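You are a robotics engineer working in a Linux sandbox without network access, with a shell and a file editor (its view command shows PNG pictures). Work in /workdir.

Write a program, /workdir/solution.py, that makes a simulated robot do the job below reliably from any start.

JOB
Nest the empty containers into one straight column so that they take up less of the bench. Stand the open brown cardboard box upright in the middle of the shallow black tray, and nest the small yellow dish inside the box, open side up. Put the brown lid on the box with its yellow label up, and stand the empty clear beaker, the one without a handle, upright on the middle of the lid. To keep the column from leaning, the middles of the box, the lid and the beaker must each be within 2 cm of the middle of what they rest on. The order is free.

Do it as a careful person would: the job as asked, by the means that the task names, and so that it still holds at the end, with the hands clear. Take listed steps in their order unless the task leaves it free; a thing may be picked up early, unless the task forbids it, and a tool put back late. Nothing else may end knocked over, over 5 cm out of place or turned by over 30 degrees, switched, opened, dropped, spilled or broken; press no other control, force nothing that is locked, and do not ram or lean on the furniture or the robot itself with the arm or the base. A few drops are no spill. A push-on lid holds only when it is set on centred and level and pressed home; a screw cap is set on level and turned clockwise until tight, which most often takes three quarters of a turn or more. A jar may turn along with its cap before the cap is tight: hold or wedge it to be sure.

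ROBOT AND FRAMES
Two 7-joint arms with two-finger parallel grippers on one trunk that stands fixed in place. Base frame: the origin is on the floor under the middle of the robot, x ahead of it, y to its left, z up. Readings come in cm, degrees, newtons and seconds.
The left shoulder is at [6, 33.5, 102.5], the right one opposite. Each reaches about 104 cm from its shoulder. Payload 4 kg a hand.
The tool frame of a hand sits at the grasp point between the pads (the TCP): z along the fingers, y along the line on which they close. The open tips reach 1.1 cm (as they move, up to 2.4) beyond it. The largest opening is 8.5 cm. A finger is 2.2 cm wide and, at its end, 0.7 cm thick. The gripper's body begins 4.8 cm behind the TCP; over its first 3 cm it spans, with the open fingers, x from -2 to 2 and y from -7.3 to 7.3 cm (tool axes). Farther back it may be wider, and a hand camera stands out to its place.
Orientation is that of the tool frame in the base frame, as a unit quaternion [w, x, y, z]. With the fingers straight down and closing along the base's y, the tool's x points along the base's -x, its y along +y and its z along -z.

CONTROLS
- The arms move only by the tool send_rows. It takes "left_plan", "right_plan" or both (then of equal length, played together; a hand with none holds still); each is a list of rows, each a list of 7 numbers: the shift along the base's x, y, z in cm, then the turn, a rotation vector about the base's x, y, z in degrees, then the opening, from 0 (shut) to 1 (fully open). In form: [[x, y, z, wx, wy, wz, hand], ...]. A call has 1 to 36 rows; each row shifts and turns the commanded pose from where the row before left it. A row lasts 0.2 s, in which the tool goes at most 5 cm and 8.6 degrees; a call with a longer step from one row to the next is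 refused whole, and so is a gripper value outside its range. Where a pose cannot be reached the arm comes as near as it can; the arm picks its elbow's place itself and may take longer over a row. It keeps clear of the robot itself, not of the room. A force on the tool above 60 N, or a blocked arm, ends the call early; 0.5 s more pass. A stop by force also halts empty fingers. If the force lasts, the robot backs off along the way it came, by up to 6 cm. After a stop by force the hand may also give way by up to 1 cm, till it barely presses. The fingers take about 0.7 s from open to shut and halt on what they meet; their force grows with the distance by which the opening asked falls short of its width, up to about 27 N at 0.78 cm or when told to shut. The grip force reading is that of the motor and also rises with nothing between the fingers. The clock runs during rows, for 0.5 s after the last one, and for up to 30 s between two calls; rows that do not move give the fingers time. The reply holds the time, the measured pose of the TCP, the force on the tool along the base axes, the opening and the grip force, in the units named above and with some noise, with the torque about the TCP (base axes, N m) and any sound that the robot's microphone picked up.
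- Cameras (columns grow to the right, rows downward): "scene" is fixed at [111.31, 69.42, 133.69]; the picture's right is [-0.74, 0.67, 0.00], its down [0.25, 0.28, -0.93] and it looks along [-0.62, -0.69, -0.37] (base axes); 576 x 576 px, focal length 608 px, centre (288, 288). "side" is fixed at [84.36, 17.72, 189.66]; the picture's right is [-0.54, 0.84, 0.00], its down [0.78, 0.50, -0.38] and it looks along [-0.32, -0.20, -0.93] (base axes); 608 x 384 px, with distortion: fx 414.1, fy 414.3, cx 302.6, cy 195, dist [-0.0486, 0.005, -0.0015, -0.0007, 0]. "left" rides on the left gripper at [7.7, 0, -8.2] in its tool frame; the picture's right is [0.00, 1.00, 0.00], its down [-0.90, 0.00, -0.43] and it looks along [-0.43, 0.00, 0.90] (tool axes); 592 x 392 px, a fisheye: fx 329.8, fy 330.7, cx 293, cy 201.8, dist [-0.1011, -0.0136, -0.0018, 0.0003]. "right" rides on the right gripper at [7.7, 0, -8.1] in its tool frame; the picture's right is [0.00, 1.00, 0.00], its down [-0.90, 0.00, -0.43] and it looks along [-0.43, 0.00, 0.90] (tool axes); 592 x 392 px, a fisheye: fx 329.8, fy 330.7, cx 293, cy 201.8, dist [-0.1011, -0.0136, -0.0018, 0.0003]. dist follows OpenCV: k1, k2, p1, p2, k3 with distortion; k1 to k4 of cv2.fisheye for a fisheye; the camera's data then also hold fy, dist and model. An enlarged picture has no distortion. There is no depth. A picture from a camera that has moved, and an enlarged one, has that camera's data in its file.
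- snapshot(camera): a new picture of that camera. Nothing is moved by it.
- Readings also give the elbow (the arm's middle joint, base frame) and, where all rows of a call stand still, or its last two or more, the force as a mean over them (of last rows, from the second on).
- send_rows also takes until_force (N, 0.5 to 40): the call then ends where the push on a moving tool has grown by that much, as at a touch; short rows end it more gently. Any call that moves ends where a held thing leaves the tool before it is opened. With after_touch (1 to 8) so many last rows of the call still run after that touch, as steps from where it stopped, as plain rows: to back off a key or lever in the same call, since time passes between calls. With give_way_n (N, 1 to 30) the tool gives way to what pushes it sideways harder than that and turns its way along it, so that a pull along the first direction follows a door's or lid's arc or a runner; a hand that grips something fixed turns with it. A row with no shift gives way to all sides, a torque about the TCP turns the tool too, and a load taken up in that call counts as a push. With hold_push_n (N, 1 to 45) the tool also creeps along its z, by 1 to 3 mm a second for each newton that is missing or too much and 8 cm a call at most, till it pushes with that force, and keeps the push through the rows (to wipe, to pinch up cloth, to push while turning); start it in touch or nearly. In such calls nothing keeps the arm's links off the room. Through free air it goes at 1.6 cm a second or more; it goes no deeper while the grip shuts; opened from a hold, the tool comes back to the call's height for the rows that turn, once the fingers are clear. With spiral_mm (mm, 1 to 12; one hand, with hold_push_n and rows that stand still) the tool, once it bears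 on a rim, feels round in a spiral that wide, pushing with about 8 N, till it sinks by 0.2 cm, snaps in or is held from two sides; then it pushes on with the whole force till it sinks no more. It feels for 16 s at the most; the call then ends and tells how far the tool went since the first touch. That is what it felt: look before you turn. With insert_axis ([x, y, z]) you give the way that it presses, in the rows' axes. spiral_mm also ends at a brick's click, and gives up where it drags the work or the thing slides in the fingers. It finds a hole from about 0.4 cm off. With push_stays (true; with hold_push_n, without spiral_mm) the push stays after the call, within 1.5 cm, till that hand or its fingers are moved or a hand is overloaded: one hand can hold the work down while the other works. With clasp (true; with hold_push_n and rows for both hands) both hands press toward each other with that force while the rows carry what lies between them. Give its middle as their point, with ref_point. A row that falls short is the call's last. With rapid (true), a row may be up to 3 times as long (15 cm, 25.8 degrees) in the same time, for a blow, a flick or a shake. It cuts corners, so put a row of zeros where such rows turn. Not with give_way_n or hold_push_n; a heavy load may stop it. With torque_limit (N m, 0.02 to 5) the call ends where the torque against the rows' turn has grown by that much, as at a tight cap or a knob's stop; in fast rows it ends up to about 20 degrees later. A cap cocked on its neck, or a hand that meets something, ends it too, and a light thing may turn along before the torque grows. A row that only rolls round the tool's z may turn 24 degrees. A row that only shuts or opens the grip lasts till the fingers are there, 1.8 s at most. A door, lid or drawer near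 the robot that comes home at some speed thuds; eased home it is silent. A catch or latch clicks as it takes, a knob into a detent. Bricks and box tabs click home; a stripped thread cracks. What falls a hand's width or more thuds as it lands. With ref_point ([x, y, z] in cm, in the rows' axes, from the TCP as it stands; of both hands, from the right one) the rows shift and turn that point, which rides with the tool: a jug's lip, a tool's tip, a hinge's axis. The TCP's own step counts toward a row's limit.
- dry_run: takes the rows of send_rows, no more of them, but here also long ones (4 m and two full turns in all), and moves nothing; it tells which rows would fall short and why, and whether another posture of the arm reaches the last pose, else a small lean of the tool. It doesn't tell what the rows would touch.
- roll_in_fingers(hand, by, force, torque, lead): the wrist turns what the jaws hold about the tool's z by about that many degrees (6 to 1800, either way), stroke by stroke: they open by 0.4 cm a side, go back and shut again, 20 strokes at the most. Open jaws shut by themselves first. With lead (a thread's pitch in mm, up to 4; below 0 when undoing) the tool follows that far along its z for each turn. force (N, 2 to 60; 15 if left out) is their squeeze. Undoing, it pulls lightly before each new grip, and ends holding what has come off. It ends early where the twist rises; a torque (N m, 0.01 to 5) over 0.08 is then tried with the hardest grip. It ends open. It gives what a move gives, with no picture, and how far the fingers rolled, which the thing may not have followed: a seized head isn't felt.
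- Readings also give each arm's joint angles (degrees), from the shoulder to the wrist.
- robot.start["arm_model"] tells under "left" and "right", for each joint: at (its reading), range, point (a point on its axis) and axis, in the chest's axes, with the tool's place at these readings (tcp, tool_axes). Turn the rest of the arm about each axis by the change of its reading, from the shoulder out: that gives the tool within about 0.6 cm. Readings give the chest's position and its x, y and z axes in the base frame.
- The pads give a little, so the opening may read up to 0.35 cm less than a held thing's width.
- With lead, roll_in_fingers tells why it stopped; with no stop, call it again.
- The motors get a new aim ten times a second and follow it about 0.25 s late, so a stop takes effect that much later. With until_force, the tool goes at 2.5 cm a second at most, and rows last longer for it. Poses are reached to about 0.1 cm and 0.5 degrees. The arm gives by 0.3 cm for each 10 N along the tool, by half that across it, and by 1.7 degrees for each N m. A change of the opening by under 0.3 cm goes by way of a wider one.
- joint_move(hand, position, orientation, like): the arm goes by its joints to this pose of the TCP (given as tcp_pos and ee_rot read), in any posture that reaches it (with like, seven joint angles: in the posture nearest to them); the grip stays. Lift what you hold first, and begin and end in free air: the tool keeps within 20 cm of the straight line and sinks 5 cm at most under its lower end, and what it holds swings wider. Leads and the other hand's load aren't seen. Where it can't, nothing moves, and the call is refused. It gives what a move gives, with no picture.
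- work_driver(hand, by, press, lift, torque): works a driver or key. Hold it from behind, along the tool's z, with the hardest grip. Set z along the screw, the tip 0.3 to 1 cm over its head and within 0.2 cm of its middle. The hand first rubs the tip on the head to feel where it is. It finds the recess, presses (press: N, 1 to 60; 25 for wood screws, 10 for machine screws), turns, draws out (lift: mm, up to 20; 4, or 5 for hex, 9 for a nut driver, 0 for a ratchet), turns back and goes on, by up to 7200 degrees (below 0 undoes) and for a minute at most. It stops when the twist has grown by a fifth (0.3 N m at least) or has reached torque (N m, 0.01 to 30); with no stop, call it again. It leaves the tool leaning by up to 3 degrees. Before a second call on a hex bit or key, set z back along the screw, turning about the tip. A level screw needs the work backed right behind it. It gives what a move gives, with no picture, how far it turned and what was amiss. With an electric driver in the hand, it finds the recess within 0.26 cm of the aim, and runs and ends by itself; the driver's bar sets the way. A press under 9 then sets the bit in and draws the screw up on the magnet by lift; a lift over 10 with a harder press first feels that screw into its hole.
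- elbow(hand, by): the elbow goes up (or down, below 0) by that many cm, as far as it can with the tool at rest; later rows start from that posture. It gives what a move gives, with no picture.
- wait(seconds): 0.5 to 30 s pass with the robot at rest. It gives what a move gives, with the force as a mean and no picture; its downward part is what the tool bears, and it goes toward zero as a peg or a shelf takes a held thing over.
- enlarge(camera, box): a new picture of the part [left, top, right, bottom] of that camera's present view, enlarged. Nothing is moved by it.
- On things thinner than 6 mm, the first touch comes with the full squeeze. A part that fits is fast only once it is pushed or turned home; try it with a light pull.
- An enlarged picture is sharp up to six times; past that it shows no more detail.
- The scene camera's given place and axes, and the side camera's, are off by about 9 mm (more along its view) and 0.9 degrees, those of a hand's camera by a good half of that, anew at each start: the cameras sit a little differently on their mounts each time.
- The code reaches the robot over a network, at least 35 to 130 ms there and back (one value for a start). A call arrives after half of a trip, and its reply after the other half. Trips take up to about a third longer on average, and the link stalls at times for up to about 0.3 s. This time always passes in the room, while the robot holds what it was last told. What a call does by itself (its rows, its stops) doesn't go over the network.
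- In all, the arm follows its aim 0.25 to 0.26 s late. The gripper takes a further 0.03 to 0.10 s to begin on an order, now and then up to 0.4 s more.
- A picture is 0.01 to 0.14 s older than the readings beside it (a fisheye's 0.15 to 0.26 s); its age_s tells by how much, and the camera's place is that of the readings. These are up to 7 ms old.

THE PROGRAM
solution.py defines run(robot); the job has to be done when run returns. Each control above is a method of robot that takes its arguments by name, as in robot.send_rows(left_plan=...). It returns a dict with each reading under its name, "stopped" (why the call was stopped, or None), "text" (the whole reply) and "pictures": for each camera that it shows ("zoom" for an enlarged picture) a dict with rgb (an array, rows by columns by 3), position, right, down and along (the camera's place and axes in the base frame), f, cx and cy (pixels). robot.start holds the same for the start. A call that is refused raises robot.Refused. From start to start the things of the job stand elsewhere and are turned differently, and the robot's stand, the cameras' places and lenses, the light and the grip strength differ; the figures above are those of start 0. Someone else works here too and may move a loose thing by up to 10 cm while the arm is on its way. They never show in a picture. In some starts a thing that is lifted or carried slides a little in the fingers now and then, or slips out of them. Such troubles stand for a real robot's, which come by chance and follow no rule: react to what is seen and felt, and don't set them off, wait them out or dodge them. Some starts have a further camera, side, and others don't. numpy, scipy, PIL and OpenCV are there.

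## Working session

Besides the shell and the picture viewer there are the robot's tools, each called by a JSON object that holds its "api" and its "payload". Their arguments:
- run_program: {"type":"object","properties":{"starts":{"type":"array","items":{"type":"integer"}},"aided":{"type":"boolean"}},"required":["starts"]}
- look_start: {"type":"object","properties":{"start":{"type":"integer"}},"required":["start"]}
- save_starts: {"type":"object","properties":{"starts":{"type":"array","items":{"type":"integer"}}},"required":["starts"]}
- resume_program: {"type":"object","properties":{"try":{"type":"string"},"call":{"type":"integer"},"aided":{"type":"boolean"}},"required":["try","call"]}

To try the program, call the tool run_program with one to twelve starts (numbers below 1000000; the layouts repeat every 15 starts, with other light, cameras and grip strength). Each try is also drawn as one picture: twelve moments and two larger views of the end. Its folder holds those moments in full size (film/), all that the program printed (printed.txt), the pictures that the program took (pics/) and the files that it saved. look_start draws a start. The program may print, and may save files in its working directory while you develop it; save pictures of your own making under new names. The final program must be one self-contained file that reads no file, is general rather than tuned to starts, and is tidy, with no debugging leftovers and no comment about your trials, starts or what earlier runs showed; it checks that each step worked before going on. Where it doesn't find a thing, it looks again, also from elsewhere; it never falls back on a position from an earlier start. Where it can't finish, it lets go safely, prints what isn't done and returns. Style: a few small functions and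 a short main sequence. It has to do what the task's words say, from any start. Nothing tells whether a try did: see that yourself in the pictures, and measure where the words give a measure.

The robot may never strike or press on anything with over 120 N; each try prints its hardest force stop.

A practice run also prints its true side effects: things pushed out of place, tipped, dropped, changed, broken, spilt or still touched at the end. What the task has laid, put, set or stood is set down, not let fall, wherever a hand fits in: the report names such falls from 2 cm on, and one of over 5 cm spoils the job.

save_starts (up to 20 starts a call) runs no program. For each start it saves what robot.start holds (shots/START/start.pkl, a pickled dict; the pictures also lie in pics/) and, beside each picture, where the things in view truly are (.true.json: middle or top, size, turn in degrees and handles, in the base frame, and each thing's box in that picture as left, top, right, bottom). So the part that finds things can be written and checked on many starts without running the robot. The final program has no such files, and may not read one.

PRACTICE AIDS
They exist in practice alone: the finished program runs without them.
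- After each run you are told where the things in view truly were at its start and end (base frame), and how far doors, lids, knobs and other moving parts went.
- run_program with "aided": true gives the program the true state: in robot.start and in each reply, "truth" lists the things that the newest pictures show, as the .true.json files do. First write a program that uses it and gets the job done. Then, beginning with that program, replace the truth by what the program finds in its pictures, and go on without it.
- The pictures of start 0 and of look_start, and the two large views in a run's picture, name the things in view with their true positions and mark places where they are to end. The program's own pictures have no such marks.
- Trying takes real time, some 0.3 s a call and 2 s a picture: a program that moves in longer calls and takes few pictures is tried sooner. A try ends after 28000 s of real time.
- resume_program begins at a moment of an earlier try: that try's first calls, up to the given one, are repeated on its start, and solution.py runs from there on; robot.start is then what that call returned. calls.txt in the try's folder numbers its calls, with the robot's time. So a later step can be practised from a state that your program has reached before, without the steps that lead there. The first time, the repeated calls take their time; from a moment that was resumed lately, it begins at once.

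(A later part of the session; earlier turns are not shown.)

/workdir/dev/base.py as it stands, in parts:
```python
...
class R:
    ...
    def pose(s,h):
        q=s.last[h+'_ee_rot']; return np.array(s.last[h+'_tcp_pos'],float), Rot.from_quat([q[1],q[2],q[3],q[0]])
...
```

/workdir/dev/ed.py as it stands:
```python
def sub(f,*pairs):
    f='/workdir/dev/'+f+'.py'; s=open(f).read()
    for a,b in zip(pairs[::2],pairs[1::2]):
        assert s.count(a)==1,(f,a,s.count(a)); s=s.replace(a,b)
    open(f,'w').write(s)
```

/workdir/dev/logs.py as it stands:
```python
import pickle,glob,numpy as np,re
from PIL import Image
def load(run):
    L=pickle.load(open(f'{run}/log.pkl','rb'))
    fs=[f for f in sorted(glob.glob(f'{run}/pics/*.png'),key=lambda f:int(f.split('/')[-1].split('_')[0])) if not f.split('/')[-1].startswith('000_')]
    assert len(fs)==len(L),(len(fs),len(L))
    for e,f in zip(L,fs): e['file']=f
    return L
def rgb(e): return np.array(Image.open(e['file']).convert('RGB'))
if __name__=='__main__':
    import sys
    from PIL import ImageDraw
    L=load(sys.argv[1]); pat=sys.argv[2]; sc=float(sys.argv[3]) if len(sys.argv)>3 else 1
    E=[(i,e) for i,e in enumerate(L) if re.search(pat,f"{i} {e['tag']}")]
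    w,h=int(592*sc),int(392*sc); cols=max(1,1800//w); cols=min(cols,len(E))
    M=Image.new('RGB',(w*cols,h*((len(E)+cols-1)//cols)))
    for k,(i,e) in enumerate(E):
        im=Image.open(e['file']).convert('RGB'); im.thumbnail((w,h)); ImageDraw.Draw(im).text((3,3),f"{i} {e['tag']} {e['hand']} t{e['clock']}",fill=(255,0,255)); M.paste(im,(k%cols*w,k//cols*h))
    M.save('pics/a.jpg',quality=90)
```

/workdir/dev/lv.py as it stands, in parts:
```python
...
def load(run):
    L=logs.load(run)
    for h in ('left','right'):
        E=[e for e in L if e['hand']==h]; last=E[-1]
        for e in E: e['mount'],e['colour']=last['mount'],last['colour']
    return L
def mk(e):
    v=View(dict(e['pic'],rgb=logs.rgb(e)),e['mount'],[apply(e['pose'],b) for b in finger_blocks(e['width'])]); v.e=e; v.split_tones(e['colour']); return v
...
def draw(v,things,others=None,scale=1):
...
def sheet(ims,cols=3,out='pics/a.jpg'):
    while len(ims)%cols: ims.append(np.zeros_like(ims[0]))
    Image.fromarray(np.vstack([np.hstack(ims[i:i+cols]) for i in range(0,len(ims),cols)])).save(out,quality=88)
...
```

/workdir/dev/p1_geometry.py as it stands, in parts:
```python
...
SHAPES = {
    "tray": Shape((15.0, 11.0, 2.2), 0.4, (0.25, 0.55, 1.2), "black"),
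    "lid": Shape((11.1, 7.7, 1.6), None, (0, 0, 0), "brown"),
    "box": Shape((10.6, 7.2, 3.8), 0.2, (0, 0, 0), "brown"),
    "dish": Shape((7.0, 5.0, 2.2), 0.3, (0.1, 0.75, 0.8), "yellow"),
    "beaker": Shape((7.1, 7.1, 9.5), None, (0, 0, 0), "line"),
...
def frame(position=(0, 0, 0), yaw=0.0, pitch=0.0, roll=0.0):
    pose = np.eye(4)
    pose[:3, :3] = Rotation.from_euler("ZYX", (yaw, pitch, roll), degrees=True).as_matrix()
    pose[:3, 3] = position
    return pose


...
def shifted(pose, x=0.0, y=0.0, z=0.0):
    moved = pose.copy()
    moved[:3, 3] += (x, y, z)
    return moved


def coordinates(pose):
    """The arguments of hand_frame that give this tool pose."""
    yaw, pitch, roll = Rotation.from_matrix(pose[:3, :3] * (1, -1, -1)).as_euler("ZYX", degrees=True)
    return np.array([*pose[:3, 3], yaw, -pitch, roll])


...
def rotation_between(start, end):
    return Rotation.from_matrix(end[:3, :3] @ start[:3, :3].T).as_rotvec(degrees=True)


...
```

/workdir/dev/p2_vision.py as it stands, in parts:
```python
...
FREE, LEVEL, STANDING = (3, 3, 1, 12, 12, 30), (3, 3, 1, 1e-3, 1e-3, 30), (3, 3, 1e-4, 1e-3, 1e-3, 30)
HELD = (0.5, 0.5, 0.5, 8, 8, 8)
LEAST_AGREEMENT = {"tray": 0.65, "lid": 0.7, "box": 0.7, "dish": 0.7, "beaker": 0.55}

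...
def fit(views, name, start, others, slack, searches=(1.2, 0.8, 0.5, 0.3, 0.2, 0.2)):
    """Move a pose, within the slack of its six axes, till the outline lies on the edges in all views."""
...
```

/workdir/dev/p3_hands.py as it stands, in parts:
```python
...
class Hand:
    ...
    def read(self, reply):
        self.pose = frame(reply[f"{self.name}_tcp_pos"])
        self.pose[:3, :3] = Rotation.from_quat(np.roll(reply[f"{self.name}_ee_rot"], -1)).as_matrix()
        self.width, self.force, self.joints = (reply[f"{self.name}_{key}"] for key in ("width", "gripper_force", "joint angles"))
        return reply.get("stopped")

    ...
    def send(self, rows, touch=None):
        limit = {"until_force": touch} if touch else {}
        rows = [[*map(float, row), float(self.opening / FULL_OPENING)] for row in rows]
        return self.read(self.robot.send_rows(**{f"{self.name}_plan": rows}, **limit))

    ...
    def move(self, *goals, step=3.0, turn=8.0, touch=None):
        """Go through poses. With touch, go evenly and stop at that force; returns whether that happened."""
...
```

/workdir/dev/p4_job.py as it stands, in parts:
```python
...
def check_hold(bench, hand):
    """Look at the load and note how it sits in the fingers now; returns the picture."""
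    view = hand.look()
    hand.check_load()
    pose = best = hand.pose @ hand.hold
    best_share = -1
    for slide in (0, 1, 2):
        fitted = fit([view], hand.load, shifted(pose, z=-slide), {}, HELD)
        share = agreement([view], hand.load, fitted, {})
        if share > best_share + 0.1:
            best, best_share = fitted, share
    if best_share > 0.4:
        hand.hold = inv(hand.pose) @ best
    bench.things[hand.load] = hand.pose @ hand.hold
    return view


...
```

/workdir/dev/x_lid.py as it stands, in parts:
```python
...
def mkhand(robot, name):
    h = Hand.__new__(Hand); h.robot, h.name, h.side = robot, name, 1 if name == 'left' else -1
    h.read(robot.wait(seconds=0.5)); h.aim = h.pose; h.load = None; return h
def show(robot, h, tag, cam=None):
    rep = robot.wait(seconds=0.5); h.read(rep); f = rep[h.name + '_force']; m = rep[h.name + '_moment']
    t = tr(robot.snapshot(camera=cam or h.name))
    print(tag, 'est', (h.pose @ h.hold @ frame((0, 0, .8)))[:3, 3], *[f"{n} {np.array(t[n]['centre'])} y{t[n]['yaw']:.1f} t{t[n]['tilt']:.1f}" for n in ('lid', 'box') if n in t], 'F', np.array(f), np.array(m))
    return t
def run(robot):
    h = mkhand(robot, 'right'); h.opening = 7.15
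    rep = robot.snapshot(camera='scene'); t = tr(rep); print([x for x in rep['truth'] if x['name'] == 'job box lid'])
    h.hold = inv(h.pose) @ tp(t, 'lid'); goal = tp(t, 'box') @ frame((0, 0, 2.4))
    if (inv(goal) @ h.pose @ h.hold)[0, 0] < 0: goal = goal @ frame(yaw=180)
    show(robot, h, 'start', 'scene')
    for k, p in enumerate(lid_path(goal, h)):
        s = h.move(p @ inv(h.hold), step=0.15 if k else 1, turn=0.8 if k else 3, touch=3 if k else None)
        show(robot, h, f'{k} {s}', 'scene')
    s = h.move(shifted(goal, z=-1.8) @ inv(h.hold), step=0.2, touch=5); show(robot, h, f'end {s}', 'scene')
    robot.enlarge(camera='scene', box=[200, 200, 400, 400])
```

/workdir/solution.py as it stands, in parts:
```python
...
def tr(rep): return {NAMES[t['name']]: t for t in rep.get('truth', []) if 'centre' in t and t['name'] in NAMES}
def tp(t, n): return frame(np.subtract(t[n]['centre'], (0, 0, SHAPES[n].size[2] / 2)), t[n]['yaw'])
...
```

{"api": "resume_program", "payload": {"try": "011_start2", "call": 138, "aided": true}}

```text
start 2: the program ran to its end; ended at 244 s after 32 calls; force stops 0; side effects: job box lid is still touched; picture: runs/012_start2/film.png
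truly, at the start (base frame, cm): repair job box middle [74.6, -20.3, 87.9], turned 0.0 degrees; antistatic tray top [72.0, 0.0, 86.3], turned 0.0 degrees; scrap dish middle [58.3, 27.7, 87.1], turned -89.0 degrees; repair job box top [74.6, -20.3, 86.2], turned 0.0 degrees; job box lid middle [72.0, -35.0, 86.8], turned 0.0 degrees; lab beaker middle [61.7, 40.0, 90.7], turned 16.0 degrees; job label middle [72.0, -35.0, 87.6], turned 0.0 degrees; antistatic tray middle [72.0, 0.0, 87.1], turned 0.0 degrees
truly, at the end (base frame, cm): repair job box middle [72.3, 0.4, 88.3], turned 0.0 degrees; antistatic tray top [72.0, 0.0, 86.3], turned 0.0 degrees; scrap dish middle [73.3, 0.5, 87.7], turned -178.0 degrees; repair job box top [72.3, 0.4, 86.6], turned 0.0 degrees; job box lid middle [72.2, 0.4, 89.6], turned 0.0 degrees; lab beaker middle [61.7, 40.0, 90.7], turned 16.0 degrees; job label middle [72.2, 0.4, 90.4], turned 0.0 degrees; antistatic tray middle [72.0, 0.0, 87.1], turned 0.0 degrees; four-port controller board middle [92.6, -2.4, 88.2], turned -90.0 degrees; reset lever middle [92.0, 2.9, 89.4], turned to -0.0 degrees (shut 0.0, open 22.0); printed fan bracket middle [100.0, -0.1, 89.0], turned -94.0 degrees; card loader board middle [94.0, -16.3, 88.2], turned -88.0 degrees; silicone soldering mat middle [96.4, -9.7, 86.4], turned -89.0 degrees; disc hub middle [97.0, -15.3, 91.9], turned to -0.0 degrees (shut 0.0, open 360.0); perforated steel shield middle [97.3, -14.0, 87.1], turned -90.0 degrees; printed drive tray middle [98.0, -15.5, 89.7], turned -90.0 degrees
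truly, parts that move: disc hub turns from 0 (shut) to 360 (open) degrees: -0 at the start, -0 to -0 on the way, -0 at the end; fan rotor turns from 0 (shut) to 360 (open) degrees: 0 at the start, 0 to 0 on the way, 0 at the end; reset lever turns from 0 (shut) to 22 (open) degrees: -0 at the start, -0 to -0 on the way, -0 at the end; fan push switch slides from 0 (shut) to 3 (open) mm: -0 at the start, -0 to -0 on the way, -0 at the end
[{'name': 'job box lid', 'centre': [72.1, 0.0, 92.5], 'size': [11.1, 7.7, 1.6], 'yaw': 0.0, 'tilt': 0, 'foot_top_z': [91.7, 93.3]}]
start est [72.1  0.  92.5] lid [72.1  0.  92.5] y0.0 t0.0 box [72.   0.1 88.3] y0.0 t0.0 F [ 0.2  0.2 -0.1] [ 0.01 -0.01  0.  ]
0 False est [71.55 -0.44 92.91] lid [71.5 -0.4 92.9] y0.0 t13.0 box [72.   0.1 88.3] y0.0 t0.0 F [-0.1 -0.6 -0.1] [-0.01  0.    0.  ]
1 False est [71.49 -0.42 91.71] lid [71.5 -0.4 91.7] y0.0 t13.0 box [72.   0.1 88.3] y0.0 t0.0 F [ 0.5 -0.2 -0.4] [-0.03  0.   -0.01]
2 False est [71.52  0.14 91.68] lid [71.5  0.2 91.7] y0.0 t13.0 box [72.   0.4 88.3] y0.0 t0.0 F [ 0.7  0.7 -0.1] [-0.03  0.04  0.01]
3 False est [72.22  0.21 91.7 ] lid [72.2  0.2 91.7] y0.0 t13.0 box [72.3  0.5 88.3] y1.0 t0.0 F [ 0.3 -0.2 -0.7] [-0.03  0.    0.02]
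4 False est [72.48  0.21 91.25] lid [72.5  0.2 91.3] y0.0 t12.0 box [72.4  0.6 88.3] y1.0 t0.0 F [ 0.3 -0.5  0.4] [0.   0.   0.05]
5 False est [72.45  0.41 91.22] lid [72.4  0.5 91.2] y0.0 t12.0 box [72.4  0.7 88.3] y0.0 t0.0 F [ 0.2  0.7 -0.3] [0.01 0.   0.04]
6 False est [72.44  0.66 90.54] lid [72.4  0.7 90.6] y0.0 t1.0 box [72.4  0.7 88.3] y0.0 t0.0 F [ 0.   0.5 -0.4] [ 0.03  0.01 -0.02]
7 False est [72.32  0.38 90.19] lid [72.3  0.4 90.2] y0.0 t1.0 box [72.4  0.5 88.3] y0.0 t0.0 F [ 0.  -0.2 -0.7] [0.02 0.04 0.01]
end True est [72.21  0.36 89.57] lid [72.2  0.4 89.6] y0.0 t0.0 box [72.3  0.4 88.3] y0.0 t0.0 F [-0.1 -0.2  0.7] [-0.01 -0.01  0.01]
```

```bash
cd /workdir && python3 - <<'E'
s=open('dev/x_lid.py').read()
s=s[:s.index('def run(robot)')]
open('dev/x_base.py','w').write(s)
open('dev/x_lid2.py','w').write('''
def run(robot):
    print(robot.start['text'][:900])
    h = mkhand(robot, 'right'); h.opening = 7.15; h.hold = np.eye(4)
    show(robot, h, 'now', 'scene')
    pic = robot.start if 0 else robot.snapshot(camera='scene')['pictures']['scene']
    d = np.array([72, 0, 90]) - pic['position']; u = pic['cx'] + pic['f'] * (d @ pic['right']) / (d @ pic['along']); v = pic['cy'] + pic['f'] * (d @ pic['down']) / (d @ pic['along'])
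    robot.enlarge(camera='scene', box=[int(u - 55), int(v - 55), int(u + 55), int(v + 55)])
    robot.snapshot(camera='right')
''')
E
cat dev/p1_geometry.py dev/p2_vision.py dev/p3_hands.py dev/x_base.py dev/x_lid2.py > solution.py
```

```text
(no output)
```

{"api": "resume_program", "payload": {"try": "011_start2", "call": 141, "aided": true}}

```text
start 2: the program ran to its end; ended at 226 s after 6 calls; force stops 0; side effects: job box lid is still touched; picture: runs/013_start2/film.png
truly, at the start (base frame, cm): repair job box middle [74.6, -20.3, 87.9], turned 0.0 degrees; antistatic tray top [72.0, 0.0, 86.3], turned 0.0 degrees; scrap dish middle [58.3, 27.7, 87.1], turned -89.0 degrees; repair job box top [74.6, -20.3, 86.2], turned 0.0 degrees; job box lid middle [72.0, -35.0, 86.8], turned 0.0 degrees; lab beaker middle [61.7, 40.0, 90.7], turned 16.0 degrees; job label middle [72.0, -35.0, 87.6], turned 0.0 degrees; antistatic tray middle [72.0, 0.0, 87.1], turned 0.0 degrees
truly, at the end (base frame, cm): repair job box middle [72.5, 0.6, 88.3], turned 0.0 degrees; antistatic tray top [72.0, 0.0, 86.3], turned 0.0 degrees; scrap dish middle [73.5, 0.6, 87.7], turned -178.0 degrees; repair job box top [72.5, 0.6, 86.6], turned 0.0 degrees; job box lid middle [72.4, 0.5, 90.1], turned 0.0 degrees; lab beaker middle [61.7, 40.0, 90.7], turned 16.0 degrees; job label middle [72.4, 0.5, 91.0], turned 0.0 degrees; antistatic tray middle [72.0, 0.0, 87.1], turned 0.0 degrees; four-port controller board middle [92.6, -2.4, 88.2], turned -90.0 degrees; reset lever middle [92.0, 2.9, 89.4], turned to -0.0 degrees (shut 0.0, open 22.0); fan push switch middle [98.0, 0.9, 90.3], slid to -0.0 (shut 0.0, open 0.3); printed fan bracket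 middle [100.0, -0.1, 89.0], turned -94.0 degrees; card loader board middle [94.0, -16.3, 88.2], turned -88.0 degrees; silicone soldering mat middle [96.4, -9.7, 86.4], turned -89.0 degrees; disc hub middle [97.0, -15.3, 91.9], turned to -0.0 degrees (shut 0.0, open 360.0); perforated steel shield middle [97.3, -14.0, 87.1], turned -90.0 degrees
truly, parts that move: reset lever turns from 0 (shut) to 22 (open) degrees: -0 at the start, -0 to -0 on the way, -0 at the end; fan push switch slides from 0 (shut) to 3 (open) mm: -0 at the start, -0 to -0 on the way, -0 at the end; disc hub turns from 0 (shut) to 360 (open) degrees: -0 at the start, -0 to -0 on the way, -0 at the end; fan rotor turns from 0 (shut) to 360 (open) degrees: 0 at the start, 0 to 0 on the way, 0 at the end
clock: 223.0
left_tcp_pos: [58.12, 38.05, 110.05]
left_ee_rot: [0.002, 0.966, 0.001, 0.258]
left_force: [0.2, -0.4, -0.1]
left_moment: [0.0, 0.03, 0.02]
left_width: 8.46
left_gripper_force: 0.0
left_joint angles: [0.8, 8.6, 10.7, 94.7, -8.8, 47.5, 13.5]
left_elbow: [12.62, 33.54, 144.27]
right_tcp_pos: [72.18, 0.51, 91.17]
right_ee_rot: [-0.005, 0.984, 0.004, 0.176]
right_force: [-0.6, -0.2, 0.7]
right_moment: [0.03, -0.01, 0.0]
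right_width: 7.72
right_gripper_force: 27.0
right_joint angles: [44.5, 56.7, 38.5, 50.2, -26.4, 61.7, -16.8]
right_elbow: [31.71, -8.42, 125.25]
right joints allow a turn about the tool's z of: [170.0, -220.0]
chest position: [-0.01, 0.01, 102.47]
chest axes: [[1.0, 0.0, 0.0], [0.0, 1.0, 0.0], [0.0, 0.0, 1.0]]
now est [72.47  0.51 90.42] lid [72.4  0.5 90.1] y0.0 t1.0 box [72.5  0.6 88.3] y0.0 t0.0 F [-0.4  0.5  0.2] [0.01 0.01 0.  ]
```

```bash
cd /workdir && cat > dev/x_lid2.py <<'E'

def run(robot):
    h = mkhand(robot, 'right'); h.opening = 7.27; h.hold = np.eye(4)
    for k in range(9):
        h.send([[-0.02, -0.02, -0.1, 0, 0, 0], [0]*6, [0]*6])
        rep = robot.wait(seconds=0.5); h.read(rep)
        t = tr(robot.snapshot(camera='scene')) if k % 2 == 0 else {}
        print(k, h.pose[:3, 3], rep['right_force'], rep['right_moment'], *[f"{n} {np.array(t[n]['centre'])} t{t[n]['tilt']:.1f}" for n in ('lid', 'box') if n in t])
E
cat dev/p1_geometry.py dev/p2_vision.py dev/p3_hands.py dev/x_base.py dev/x_lid2.py > solution.py; ls runs/011_start2 runs/013_start2
```

```text
runs/011_start2:
calls.txt
film
film.png
log.pkl
pics
printed.txt
solution.py

runs/013_start2:
calls.txt
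film
film.png
pics
printed.txt
solution.py
```

{"api": "resume_program", "payload": {"try": "011_start2", "call": 141, "aided": true}}

```text
start 2: the program ran to its end; ended at 244 s after 24 calls; force stops 0; side effects: job box lid is still touched; picture: runs/014_start2/film.png
truly, at the start (base frame, cm): repair job box middle [74.6, -20.3, 87.9], turned 0.0 degrees; antistatic tray top [72.0, 0.0, 86.3], turned 0.0 degrees; scrap dish middle [58.3, 27.7, 87.1], turned -89.0 degrees; repair job box top [74.6, -20.3, 86.2], turned 0.0 degrees; job box lid middle [72.0, -35.0, 86.8], turned 0.0 degrees; lab beaker middle [61.7, 40.0, 90.7], turned 16.0 degrees; job label middle [72.0, -35.0, 87.6], turned 0.0 degrees; antistatic tray middle [72.0, 0.0, 87.1], turned 0.0 degrees
truly, at the end (base frame, cm): repair job box middle [72.3, 0.4, 88.3], turned 1.0 degrees; antistatic tray top [71.9, -0.1, 86.3], turned 0.0 degrees; scrap dish middle [73.5, 0.5, 87.7], turned -178.0 degrees; repair job box top [72.3, 0.4, 86.6], turned 1.0 degrees; job box lid middle [72.3, 0.3, 89.9], turned 1.0 degrees; lab beaker middle [61.7, 40.0, 90.7], turned 16.0 degrees; job label middle [72.3, 0.2, 90.7], turned 1.0 degrees; antistatic tray middle [71.9, -0.1, 87.1], turned 0.0 degrees; four-port controller board middle [92.6, -2.4, 88.2], turned -90.0 degrees; reset lever middle [92.0, 2.9, 89.4], turned to -0.0 degrees (shut 0.0, open 22.0); fan push switch middle [98.0, 0.9, 90.3], slid to -0.0 (shut 0.0, open 0.3); printed fan bracket middle [100.0, -0.1, 89.0], turned -94.0 degrees; card loader board middle [94.0, -16.3, 88.2], turned -88.0 degrees; silicone soldering mat middle [96.4, -9.7, 86.4], turned -89.0 degrees; disc hub middle [97.0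, -15.3, 91.9], turned to -0.0 degrees (shut 0.0, open 360.0); perforated steel shield middle [97.3, -14.0, 87.1], turned -90.0 degrees
truly, parts that move: reset lever turns from 0 (shut) to 22 (open) degrees: -0 at the start, -0 to -0 on the way, -0 at the end; fan push switch slides from 0 (shut) to 3 (open) mm: -0 at the start, -0 to -0 on the way, -0 at the end; disc hub turns from 0 (shut) to 360 (open) degrees: -0 at the start, -0 to -0 on the way, -0 at the end; fan rotor turns from 0 (shut) to 360 (open) degrees: 0 at the start, 0 to 0 on the way, 0 at the end
0 [72.21  0.39 92.08] [-0.1, 0.3, 3.9] [0.1, 0.2, 0.01] lid [72.4  0.5 90.7] t5.0 box [72.5  0.7 88.3] t0.0
1 [72.21  0.41 92.06] [0.0, -0.1, 3.8] [0.18, 0.23, 0.0]
2 [72.16  0.36 92.  ] [0.0, 0.6, 4.1] [0.18, 0.28, -0.02] lid [72.4  0.5 90.7] t5.0 box [72.5  0.7 88.3] t0.0
3 [72.13  0.36 91.91] [-1.5, 0.2, 6.2] [0.26, 0.19, -0.01]
4 [72.11  0.31 91.44] [-0.3, -0.3, 0.3] [-0.02, 0.02, 0.03] lid [72.3  0.4 90.2] t5.0 box [72.4  0.4 88.3] t0.0
5 [72.12  0.3  91.34] [0.3, -0.9, 0.1] [0.0, -0.02, 0.02]
6 [72.12  0.3  91.23] [0.5, 1.0, 0.7] [0.01, 0.02, 0.0] lid [72.3  0.4 89.9] t5.0 box [72.4  0.4 88.3] t0.0
7 [72.1   0.19 91.17] [0.4, 0.0, 0.6] [-0.03, -0.07, 0.01]
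8 [72.1   0.19 91.14] [0.0, 0.3, 1.7] [-0.08, -0.13, -0.01] lid [72.3  0.3 89.9] t4.0 box [72.3  0.4 88.3] t0.0
```

```bash
cd /workdir && cat > dev/x_lid3.py <<'E'

def rows_to(h, poses):
    return [[*map(float, (*(b - a)[:3, 3], *rotation_between(a, b))), h.opening / 8.5] for a, b in zip(poses, poses[1:])]
def spiral(robot, h, goal):
    h.move(shifted(goal, z=2.0) @ inv(h.hold), step=1, turn=3)
    h.move(shifted(goal, z=-0.5) @ inv(h.hold), step=0.2, touch=2.5)
    if (h.pose @ h.hold - goal)[2, 3] < 0.5: return 'direct'
    rep = robot.send_rows(right_plan=[[0, 0, 0, 0, 0, 0, h.opening / 8.5]] * 3, hold_push_n=6, spiral_mm=5, insert_axis=[0, 0, -1])
    h.read(rep); h.aim = h.pose
    return str(rep['stopped'])[:60] + ' / ' + ' '.join(l for l in rep['text'].split('\n') if not l.startswith(('left', 'right', 'chest', 'clock')))[:170]
def wiggle(robot, h, goal):
    h.move(shifted(goal, z=2.0) @ inv(h.hold), step=1, turn=3)
    h.move(shifted(goal, z=-0.5) @ inv(h.hold), step=0.2, touch=2.5)
    if (h.pose @ h.hold - goal)[2, 3] < 0.5: return 'direct'
    lid = h.aim @ h.hold
    a = np.linspace(0, 1, 37); r = 0.5 * np.minimum(a * 1.3, 1)
    poses = [lid @ frame((q * np.cos(19 * t), q * np.sin(19 * t), 0), 4 * q * np.sin(31 * t)) @ inv(h.hold) for t, q in zip(a, r)]
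    rep = robot.send_rows(right_plan=rows_to(h, poses), hold_push_n=4, insert_axis=[0, 0, -1])
    h.read(rep); h.aim = h.pose
    return str(rep['stopped'])[:60]
def trials(robot, methods, errors):
    h = mkhand(robot, 'right'); h.opening = 7.27
    for m in methods:
        for e in errors:
            t = tr(robot.snapshot(camera='scene'))
            h.read(robot.wait(seconds=0.5)); h.aim = h.pose
            v = h.hold = inv(h.pose) @ tp(t, 'lid') if not hasattr(h, 'hold') else h.hold
            b = tp(t, 'box'); goal = b @ frame((e[0], e[1], 2.4), e[2])
            if (inv(goal) @ h.pose @ h.hold)[0, 0] < 0: goal = goal @ frame(yaw=180)
            tilt0 = t['lid']['tilt']; c0 = robot.wait(seconds=0.5)['clock']
            try: r = m(robot, h, goal)
            except Exception as ex: r = repr(ex)[:200]
            rep = robot.wait(seconds=0.5); t = tr(robot.snapshot(camera='scene'))
            print(m.__name__, e, 'OK ' if t['lid']['centre'][2] < 89.85 else 'BAD', t['lid']['centre'][2], 't', tilt0, t['lid']['tilt'], 'box', (tp(t, 'box') - b)[:2, 3], 'F', rep['right_force'][2], f"{rep['clock'] - c0:.0f}s", r)
            h.move(shifted(h.aim, z=0.5), step=0.3)
            home = frame((72, 0, 88.8))
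            if t['lid']['centre'][2] < 90.3: h.move(shifted(home, z=0.5) @ inv(h.hold), step=0.2, turn=1)
            h.move(shifted(h.aim, z=2.5), step=0.5); h.move(shifted(home, z=3) @ inv(h.hold))
ERR = [(0.2, 0.0, 0), (0, -0.2, 0), (-0.2, 0.2, 1), (0.3, 0.3, -1), (0.0, 0.1, 1.5), (-0.3, -0.15, 0)]
E
cat > dev/x_go.py <<'E'
def run(robot): trials(robot, [spiral, wiggle], ERR)
E
cat dev/p1_geometry.py dev/p2_vision.py dev/p3_hands.py dev/x_base.py dev/x_lid3.py dev/x_go.py > solution.py
```

```text
(no output)
```

{"api": "resume_program", "payload": {"try": "011_start2", "call": 138, "aided": true}}

```text
start 2: the program ran to its end; ended at 516 s after 133 calls; force stops 0; side effects: job box lid is still touched; picture: runs/015_start2/film.png
truly, at the start (base frame, cm): repair job box middle [74.6, -20.3, 87.9], turned 0.0 degrees; antistatic tray top [72.0, 0.0, 86.3], turned 0.0 degrees; scrap dish middle [58.3, 27.7, 87.1], turned -89.0 degrees; repair job box top [74.6, -20.3, 86.2], turned 0.0 degrees; job box lid middle [72.0, -35.0, 86.8], turned 0.0 degrees; lab beaker middle [61.7, 40.0, 90.7], turned 16.0 degrees; job label middle [72.0, -35.0, 87.6], turned 0.0 degrees; antistatic tray middle [72.0, 0.0, 87.1], turned 0.0 degrees
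truly, at the end (base frame, cm): repair job box middle [76.2, -3.0, 88.3], turned -2.0 degrees; scrap dish middle [77.2, -3.0, 87.7], turned 180.0 degrees; repair job box top [76.2, -3.0, 86.6], turned -2.0 degrees; job box lid middle [72.1, 0.0, 92.4], turned 0.0 degrees; lab beaker middle [61.7, 40.0, 90.7], turned 16.0 degrees; job label middle [72.1, 0.0, 93.3], turned 0.0 degrees; antistatic tray middle [74.4, -3.9, 87.1], turned 0.0 degrees; four-port controller board middle [92.6, -2.4, 88.2], turned -90.0 degrees; reset lever middle [92.0, 2.9, 89.4], turned to -0.0 degrees (shut 0.0, open 22.0); fan push switch middle [98.0, 0.9, 90.3], slid to -0.0 (shut 0.0, open 0.3); card adapter middle [94.2, -15.4, 90.9], turned -88.0 degrees; printed fan bracket middle [100.0, -0.1, 89.0], turned -94.0 degrees; card loader board middle [94.0, -16.3, 88.2], turned -88.0 degrees; silicone soldering mat middle [96.4, -9.7, 86.4], turned -89.0 degrees; disc hub middle [97.0, -15.3, 91.9], turned to -0.0 degrees (shut 0.0, open 360.0); fan rotor middle [101.4, -1.2, 89.3], turned to 0.0 degrees (shut 0.0, open 360.0)
truly, parts that move: reset lever turns from 0 (shut) to 22 (open) degrees: -0 at the start, -0 to -0 on the way, -0 at the end; fan push switch slides from 0 (shut) to 3 (open) mm: -0 at the start, -0 to -0 on the way, -0 at the end; disc hub turns from 0 (shut) to 360 (open) degrees: -0 at the start, -0 to -0 on the way, -0 at the end; fan rotor turns from 0 (shut) to 360 (open) degrees: 0 at the start, 0 to 0 on the way, 0 at the end
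spiral (0.2, 0.0, 0) BAD 90.9 t 0 0 box [ 0.6 -0.3] F 5.5 22s None / the right tool went since the first touch: [0.54, -0.24, -0.03]
spiral (0, -0.2, 0) BAD 90.9 t 1 0 box [ 0.4 -0.2] F 7.6 22s None / the right tool went since the first touch: [0.49, -0.2, -0.03]
spiral (-0.2, 0.2, 1) BAD 90.9 t 0 0 box [ 0.5 -0.3] F 5.0 22s None / the right tool went since the first touch: [0.44, -0.34, -0.01]
spiral (0.3, 0.3, -1) BAD 90.9 t 0 0 box [ 0.6 -0.3] F 6.6 22s None / the right tool went since the first touch: [0.51, -0.23, -0.02]
spiral (0.0, 0.1, 1.5) BAD 90.9 t 0 0 box [ 0.5 -0.3] F 4.9 22s None / the right tool went since the first touch: [0.46, -0.27, -0.02]
spiral (-0.3, -0.15, 0) BAD 90.9 t 0 1 box [ 0.5 -0.3] F 5.7 22s None / the right tool went since the first touch: [0.52, -0.24, -0.02]
wiggle (0.2, 0.0, 0) BAD 91.0 t 1 0 box [0.5 0. ] F 4.8 13s None
wiggle (0, -0.2, 0) BAD 91.0 t 0 0 box [0.5 0. ] F 4.6 13s None
wiggle (-0.2, 0.2, 1) BAD 91.0 t 0 0 box [ 0.4 -0.1] F 4.3 13s None
wiggle (0.3, 0.3, -1) BAD 91.0 t 1 0 box [ 0.2 -0.4] F 3.7 13s None
wiggle (0.0, 0.1, 1.5) BAD 91.0 t 1 0 box [-0.1 -0.2] F 3.9 14s None
wiggle (-0.3, -0.15, 0) BAD 90.6 t 1 1 box [ 0.  -0.1] F 0.3 13s None
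```

```bash
cd /workdir && cat runs/015_start2/printed.txt | cut -c1-330
```

```text
spiral (0.2, 0.0, 0) BAD 90.9 t 0 0 box [ 0.6 -0.3] F 5.5 22s None / the right tool went since the first touch: [0.54, -0.24, -0.03]
spiral (0, -0.2, 0) BAD 90.9 t 1 0 box [ 0.4 -0.2] F 7.6 22s None / the right tool went since the first touch: [0.49, -0.2, -0.03]
spiral (-0.2, 0.2, 1) BAD 90.9 t 0 0 box [ 0.5 -0.3] F 5.0 22s None / the right tool went since the first touch: [0.44, -0.34, -0.01]
spiral (0.3, 0.3, -1) BAD 90.9 t 0 0 box [ 0.6 -0.3] F 6.6 22s None / the right tool went since the first touch: [0.51, -0.23, -0.02]
spiral (0.0, 0.1, 1.5) BAD 90.9 t 0 0 box [ 0.5 -0.3] F 4.9 22s None / the right tool went since the first touch: [0.46, -0.27, -0.02]
spiral (-0.3, -0.15, 0) BAD 90.9 t 0 1 box [ 0.5 -0.3] F 5.7 22s None / the right tool went since the first touch: [0.52, -0.24, -0.02]
wiggle (0.2, 0.0, 0) BAD 91.0 t 1 0 box [0.5 0. ] F 4.8 13s None
wiggle (0, -0.2, 0) BAD 91.0 t 0 0 box [0.5 0. ] F 4.6 13s None
wiggle (-0.2, 0.2, 1) BAD 91.0 t 0 0 box [ 0.4 -0.1] F 4.3 13s None
wiggle (0.3, 0.3, -1) BAD 91.0 t 1 0 box [ 0.2 -0.4] F 3.7 13s None
wiggle (0.0, 0.1, 1.5) BAD 91.0 t 1 0 box [-0.1 -0.2] F 3.9 14s None
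wiggle (-0.3, -0.15, 0) BAD 90.6 t 1 1 box [ 0.  -0.1] F 0.3 13s None
```

```bash
cd /workdir && cat > dev/x_go.py <<'E'
def lid_path2(goal, hand, ways):
    length, width, _ = SHAPES["box"].size
    x, y = -np.sign(hand.aim[:3, 0] @ goal[:3, 0]), hand.side * np.sign(goal[1, 1])
    corner = frame((-x * (length / 2 + 0.08), -y * (width / 2 + 0.08), 0))
    return [goal @ frame((x * (length / 2 + out_x), y * (width / 2 + out_y), height), 0, x * pitch, -y * roll) @ corner
            for out_x, out_y, height, pitch, roll in ways]
WAYS = [(0.45, 0.45, 2.1, 5.5, 12), (0.45, 0.45, 0.85, 5.5, 12), (-0.1, -0.05, 0.85, 5.5, 12), (-0.6, -0.3, 0.85, 0, 12),
        (-0.52, -0.45, 0.85, 0, 8), (-0.5, -0.9, 0.85, 0, 0), (-0.25, -0.5, 0.5, 0, 0)]
def hook(robot, h, goal):
    P = [p @ inv(h.hold) for p in lid_path2(goal, h, WAYS)]
    h.move(P[0], step=1, turn=3)
    s = h.move(*P[1:], step=0.15, turn=0.8, touch=3)
    rel = inv(goal) @ h.pose @ h.hold; rep = robot.wait(seconds=0.5)
    out = f"stop {coordinates(rel @ frame(roll=180))} M {rep[h.name + '_moment']}" if s else ''
    if not s: h.move(shifted(goal, z=-1.8) @ inv(h.hold), step=0.2, touch=5)
    return out + ' end %.2f' % (h.pose @ h.hold - goal)[2, 3]
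ERR = [(0, 0, 0), (0.25, 0.0, 0), (0, -0.25, 0), (-0.2, 0.2, 1), (0.2, 0.2, -1), (0.0, 0.1, 1.5), (-0.25, -0.15, 0), (-0.1, -0.1, -1.5), (0.1, -0.2, 1), (0, 0.25, 0), (0, 0, 0), (-0.1, 0.1, -0.5)]
def run(robot): trials(robot, [hook], ERR)
E
cat dev/p1_geometry.py dev/p2_vision.py dev/p3_hands.py dev/x_base.py dev/x_lid3.py dev/x_go.py > solution.py
```

```text
(no output)
```

{"api": "resume_program", "payload": {"try": "011_start2", "call": 138, "aided": true}}

```text
start 2: the program ran to its end; ended at 489 s after 146 calls; force stops 0; side effects: job box lid is still touched; picture: runs/016_start2/film.png
truly, at the start (base frame, cm): repair job box middle [74.6, -20.3, 87.9], turned 0.0 degrees; antistatic tray top [72.0, 0.0, 86.3], turned 0.0 degrees; scrap dish middle [58.3, 27.7, 87.1], turned -89.0 degrees; repair job box top [74.6, -20.3, 86.2], turned 0.0 degrees; job box lid middle [72.0, -35.0, 86.8], turned 0.0 degrees; lab beaker middle [61.7, 40.0, 90.7], turned 16.0 degrees; job label middle [72.0, -35.0, 87.6], turned 0.0 degrees; antistatic tray middle [72.0, 0.0, 87.1], turned 0.0 degrees
truly, at the end (base frame, cm): repair job box middle [73.5, 1.6, 88.3], turned 0.0 degrees; antistatic tray top [71.7, 0.3, 86.3], turned 0.0 degrees; scrap dish middle [74.6, 1.7, 87.7], turned -178.0 degrees; repair job box top [73.5, 1.6, 86.6], turned 0.0 degrees; job box lid middle [71.8, -0.1, 92.1], turned 0.0 degrees; lab beaker middle [61.7, 40.0, 90.7], turned 16.0 degrees; job label middle [71.7, -0.1, 93.0], turned 0.0 degrees; antistatic tray middle [71.7, 0.3, 87.1], turned 0.0 degrees; four-port controller board middle [92.6, -2.4, 88.2], turned -90.0 degrees; reset lever middle [92.0, 2.9, 89.4], turned to -0.0 degrees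 (shut 0.0, open 22.0); fan push switch middle [98.0, 0.9, 90.3], slid to -0.0 (shut 0.0, open 0.3); card adapter middle [94.2, -15.4, 90.9], turned -88.0 degrees; printed fan bracket middle [100.0, -0.1, 89.0], turned -94.0 degrees; card loader board middle [94.0, -16.3, 88.2], turned -88.0 degrees; silicone soldering mat middle [96.4, -9.7, 86.4], turned -89.0 degrees; disc hub middle [97.0, -15.3, 91.9], turned to -0.0 degrees (shut 0.0, open 360.0)
truly, parts that move: reset lever turns from 0 (shut) to 22 (open) degrees: -0 at the start, -0 to -0 on the way, -0 at the end; fan push switch slides from 0 (shut) to 3 (open) mm: -0 at the start, -0 to -0 on the way, -0 at the end; disc hub turns from 0 (shut) to 360 (open) degrees: -0 at the start, -0 to -0 on the way, -0 at the end; fan rotor turns from 0 (shut) to 360 (open) degrees: 0 at the start, 0 to 0 on the way, 0 at the end
hook (0, 0, 0) OK  89.6 t 0 0 box [0.3 0.5] F 1.5 19s  end -0.02
hook (0.25, 0.0, 0) OK  89.6 t 1 0 box [0.6 0.5] F 1.2 19s  end -0.01
hook (0, -0.25, 0) BAD 89.9 t 0 3 box [0.3 0.4] F 1.7 18s  end 0.53
hook (-0.2, 0.2, 1) BAD 90.9 t 4 10 box [0.4 0.6] F 3.0 12s stop [ 0.59  0.31  1.55 -0.14 -0.37  8.6 ] M [0.15, 0.18, 0.0] end 1.55
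hook (0.2, 0.2, -1) BAD 90.9 t 6 10 box [0.7 0.7] F 2.7 12s stop [ 0.65  0.33  1.56  0.03 -0.17  8.91] M [0.07, 0.12, -0.01] end 1.56
hook (0.0, 0.1, 1.5) BAD 90.9 t 6 10 box [0.6 0.6] F 2.8 12s stop [ 0.64  0.44  1.59  0.03 -0.28  8.77] M [0.11, 0.19, 0.0] end 1.59
hook (-0.25, -0.15, 0) BAD 90.0 t 6 5 box [0.  0.6] F 2.4 17s stop [ 0.38  0.6   0.78 -0.   -0.25 -0.  ] M [-0.01, 0.13, 0.0] end 0.78
hook (-0.1, -0.1, -1.5) BAD 90.0 t 5 5 box [0.1 0.7] F 2.9 17s stop [ 0.38  0.72  0.78 -0.01 -0.02  0.03] M [-0.02, 0.1, 0.03] end 0.78
hook (0.1, -0.2, 1) BAD 90.9 t 6 10 box [0.6 0.4] F 2.5 12s stop [ 0.59  0.47  1.58 -0.04 -0.25  8.57] M [0.09, 0.14, 0.02] end 1.58
hook (0, 0.25, 0) BAD 92.5 t 6 16 box [0. 0.] F -0.2 7s stop [-0.49 -0.45  3.27 -0.35  5.2  11.92] M [0.0, 0.01, -0.01] end 3.27
hook (0, 0, 0) BAD 90.9 t 6 13 box [0.6 0.4] F -0.4 11s stop [ 0.69  0.21  1.81  0.11  0.41 11.68] M [-0.05, 0.02, -0.02] end 1.81
hook (-0.1, 0.1, -0.5) BAD 90.9 t 5 9 box [0.4 0.8] F 4.0 13s stop [ 0.61  0.52  1.63  0.16 -0.12  7.87] M [0.13, 0.18, -0.03] end 1.63
```

```bash
cd /workdir && cat > dev/t_hold.py <<'E'
exec(open('dev/lv.py').read().split("if __name__")[0])
ims=[]
for run,idx in (('011_start2',(37,46,55,64)),('011_start12',(32,41,50,59,68,82)),('011_start5',(37,))):
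  L=load('runs/'+run)
  for i in idx:
    e=L[i]; v=mk(e); P0=e['pose']@e['hold']; out=[]
    for slack in (HELD,(0.5,0.5,0.5,0.3,8,0.3),(0.5,0.5,0.5,0.3,1,0.3)):
        P=fit([v],'lid',P0,{},slack); d=inv(P0)@P
        out.append(np.r_[(inv(P0)@P@frame((0,0,.8)))[:3,3]-(0,0,.8),Rotation.from_matrix(d[:3,:3]).as_rotvec(degrees=True)])
    print(run,i,e['hand'][0],round(e['pose'][:3,0]@P0[:3,0]),*out)
    if i in (37,64,68): ims.append(draw(v,{'lid':fit([v],'lid',P0,{},HELD)},{},1.5))
sheet(ims,2)
E
python3 dev/t_hold.py
```

```text
011_start2 37 r 1 [ 0.02 -0.09  0.09 -0.38  0.16 -0.09] [ 0.02 -0.09  0.09 -0.02  0.14 -0.05] [ 0.02 -0.09  0.09 -0.03  0.1  -0.05]
011_start2 46 l 1 [ 0.02  0.03  0.11 -1.83 -0.22  0.05] [ 0.02  0.04  0.09 -0.06 -0.07 -0.07] [ 0.02  0.04  0.09 -0.06 -0.03 -0.06]
011_start2 55 l 1 [ 0.04  0.    0.17 -2.38 -0.65  0.09] [ 0.04  0.02  0.17 -0.08 -0.7  -0.05] [ 0.04  0.02  0.16 -0.08 -0.37 -0.05]
011_start2 64 l 1 [ 0.03 -0.    0.18 -2.48 -0.84  0.17] [ 0.03  0.01  0.18 -0.08 -0.91 -0.01] [ 0.03  0.01  0.18 -0.08 -0.51 -0.02]
011_start12 32 r 1 [ 0.04  0.08  0.11 -1.54 -1.01  0.05] [ 0.04  0.09  0.1  -0.06 -1.03 -0.03] [ 0.04  0.09  0.1  -0.06 -0.6  -0.03]
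011_start12 41 l 1 [ 0.02 -0.11  0.06 -1.25 -0.66  0.16] [ 0.02 -0.1   0.07 -0.04 -0.76  0.02] [ 0.02 -0.1   0.07 -0.04 -0.44  0.02]
011_start12 50 l 1 [-0.04 -0.24  0.09 -0.37  0.09 -0.24] [-0.04 -0.24  0.1  -0.02 -0.02 -0.1 ] [-0.04 -0.24  0.1  -0.02 -0.01 -0.1 ]
011_start12 59 l 1 [ 0.   -0.    0.06  0.67 -0.25 -0.05] [ 0.   -0.01  0.05  0.03 -0.2  -0.  ] [-0.   -0.01  0.05  0.03 -0.12 -0.  ]
011_start12 68 l 1 [-0.   -0.01  0.11  1.98 -0.81  0.2 ] [-0.   -0.02  0.1   0.08 -0.69  0.13] [-0.01 -0.02  0.1   0.08 -0.36  0.12]
011_start12 82 l 1 [-0.01 -0.28  0.12  1.27 -0.94 -0.32] [-0.01 -0.29  0.12  0.04 -0.9  -0.1 ] [-0.01 -0.29  0.11  0.03 -0.56 -0.1 ]
011_start5 37 r 1 [ 0.07  0.09  0.07  0.21  0.03 -0.29] [ 0.07  0.09  0.07 -0.    0.02 -0.11] [ 0.07  0.09  0.07 -0.    0.01 -0.11]
```

View /workdir/pics/a.jpg

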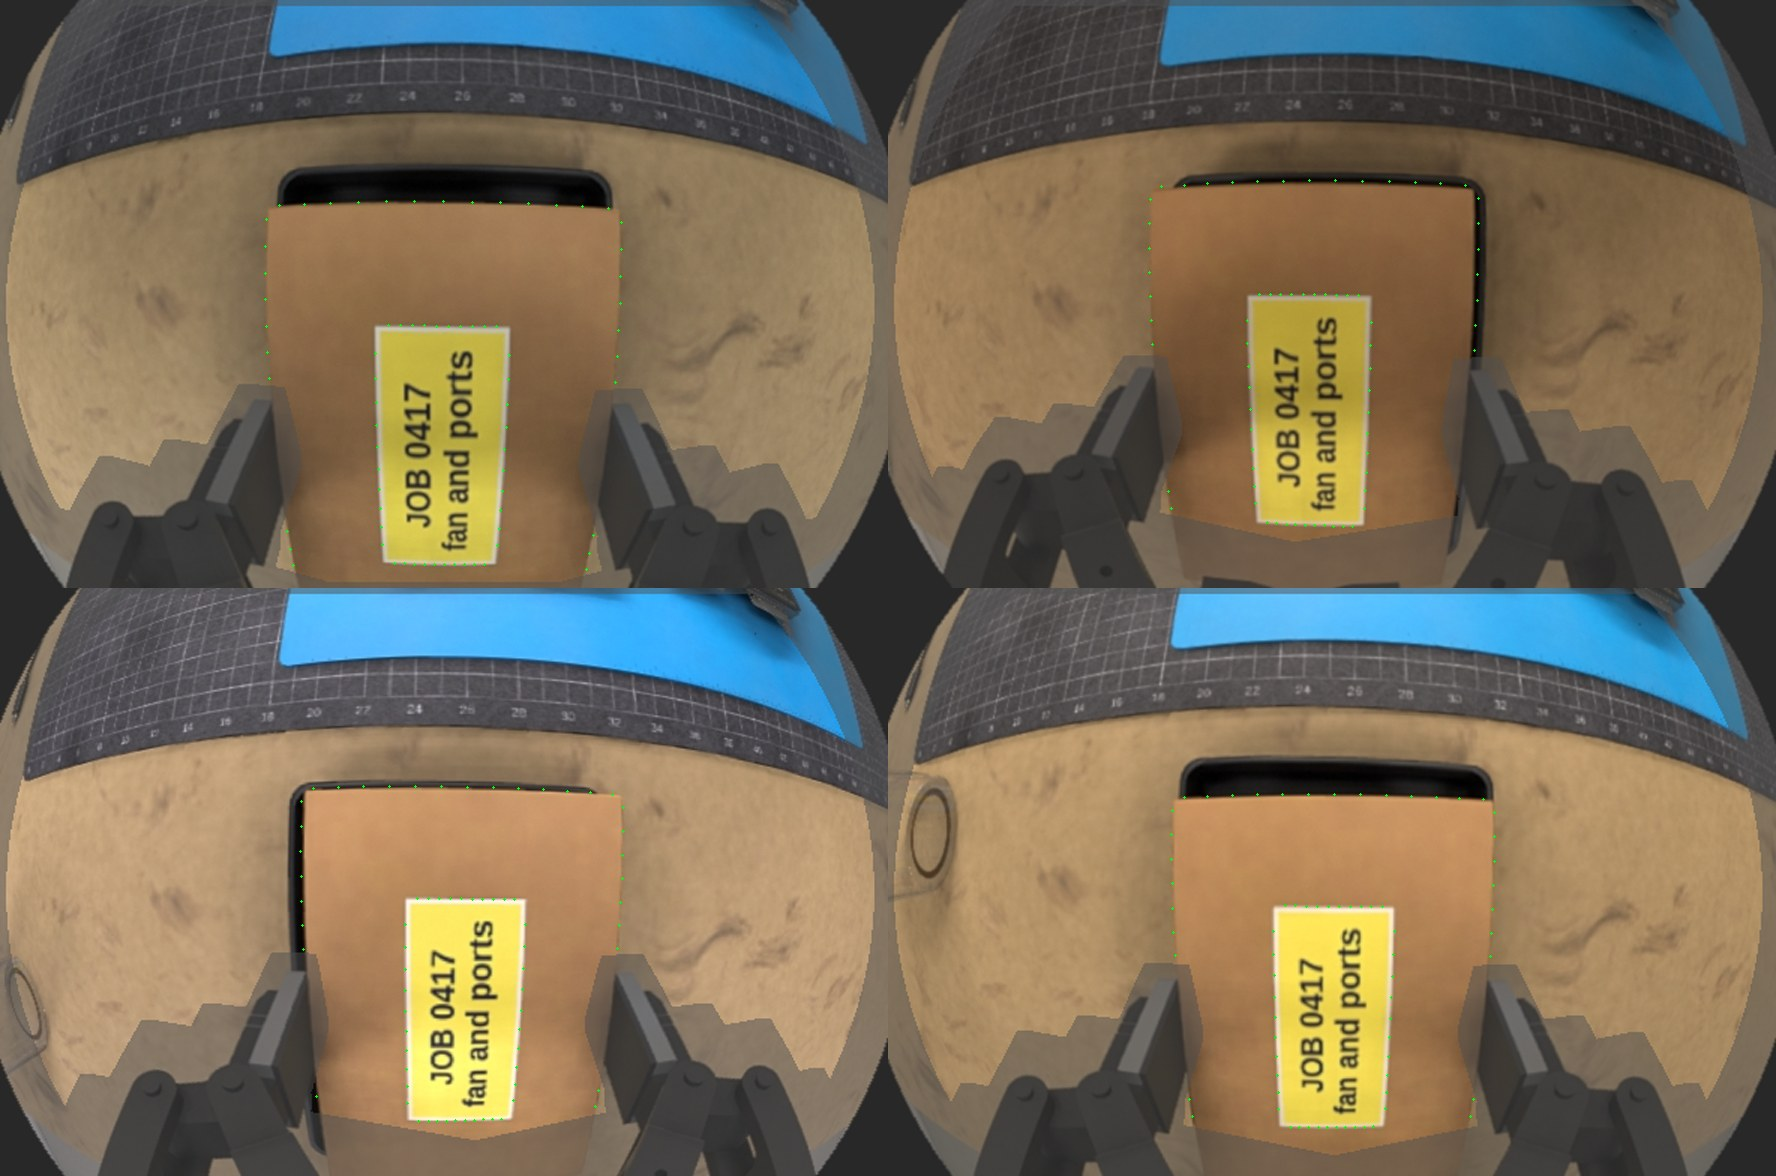

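```bash
cd /workdir && python3 - <<'E'
exec(open('dev/ed.py').read())
sub('p2_vision','HELD = (0.5, 0.5, 0.5, 8, 8, 8)\n','')
sub('p4_job','''    best_share = -1
''','''    best_share, slack = -1, (0.5, 0.5, 0.5, *(0.5 + 4 * abs(hand.hold[1, :3])))
''','{}, HELD)','{}, slack)',
'"""Look at the load and note how it sits in the fingers now; returns the picture."""','"""Look at the load, which can slide and swivel between the pads, and note how it sits; returns the picture."""')
import pickle,numpy as np
L=pickle.load(open('runs/011_start2/log.pkl','rb'))
s=open('dev/x_lid3.py').read()
s=s[s.index('def trials'):]
s=s.replace("def trials(robot, methods, errors):\n    h = mkhand(robot, 'right'); h.opening = 7.27","""def trials(robot, methods, errors, side='right', home=frame((72, 0, 88.8))):
    h = mkhand(robot, side); h.opening = 7.27; h.mount, h.bench_colour, h.hold = map(np.array, DATA[side])
    class B: things = {}""")
s=s.replace("""            h.read(robot.wait(seconds=0.5)); h.aim = h.pose
            v = h.hold = inv(h.pose) @ tp(t, 'lid') if not hasattr(h, 'hold') else h.hold
""","""            h.load = 'lid'; check_hold(B, h); zerr = (h.pose @ h.hold @ frame((0, 0, .8)))[2, 3] - t['lid']['centre'][2]
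""").replace("            home = frame((72, 0, 88.8))\n","").replace("'t', tilt0,","'ze %.2f' % zerr, 't', tilt0,").replace("rep['right_force']","rep[side + '_force']")
d={e['hand']:[e['mount'].tolist(),e['colour'].tolist(),e['hold'].tolist()] for e in (L[37],L[46])}
open('dev/x_lid3.py','w').write(f'DATA={d}\n'+s)
E
cat dev/p1_geometry.py dev/p2_vision.py dev/p3_hands.py dev/p4_job.py dev/x_base.py dev/x_lid3.py dev/x_go.py > solution.py
```

```text
(no output)
```

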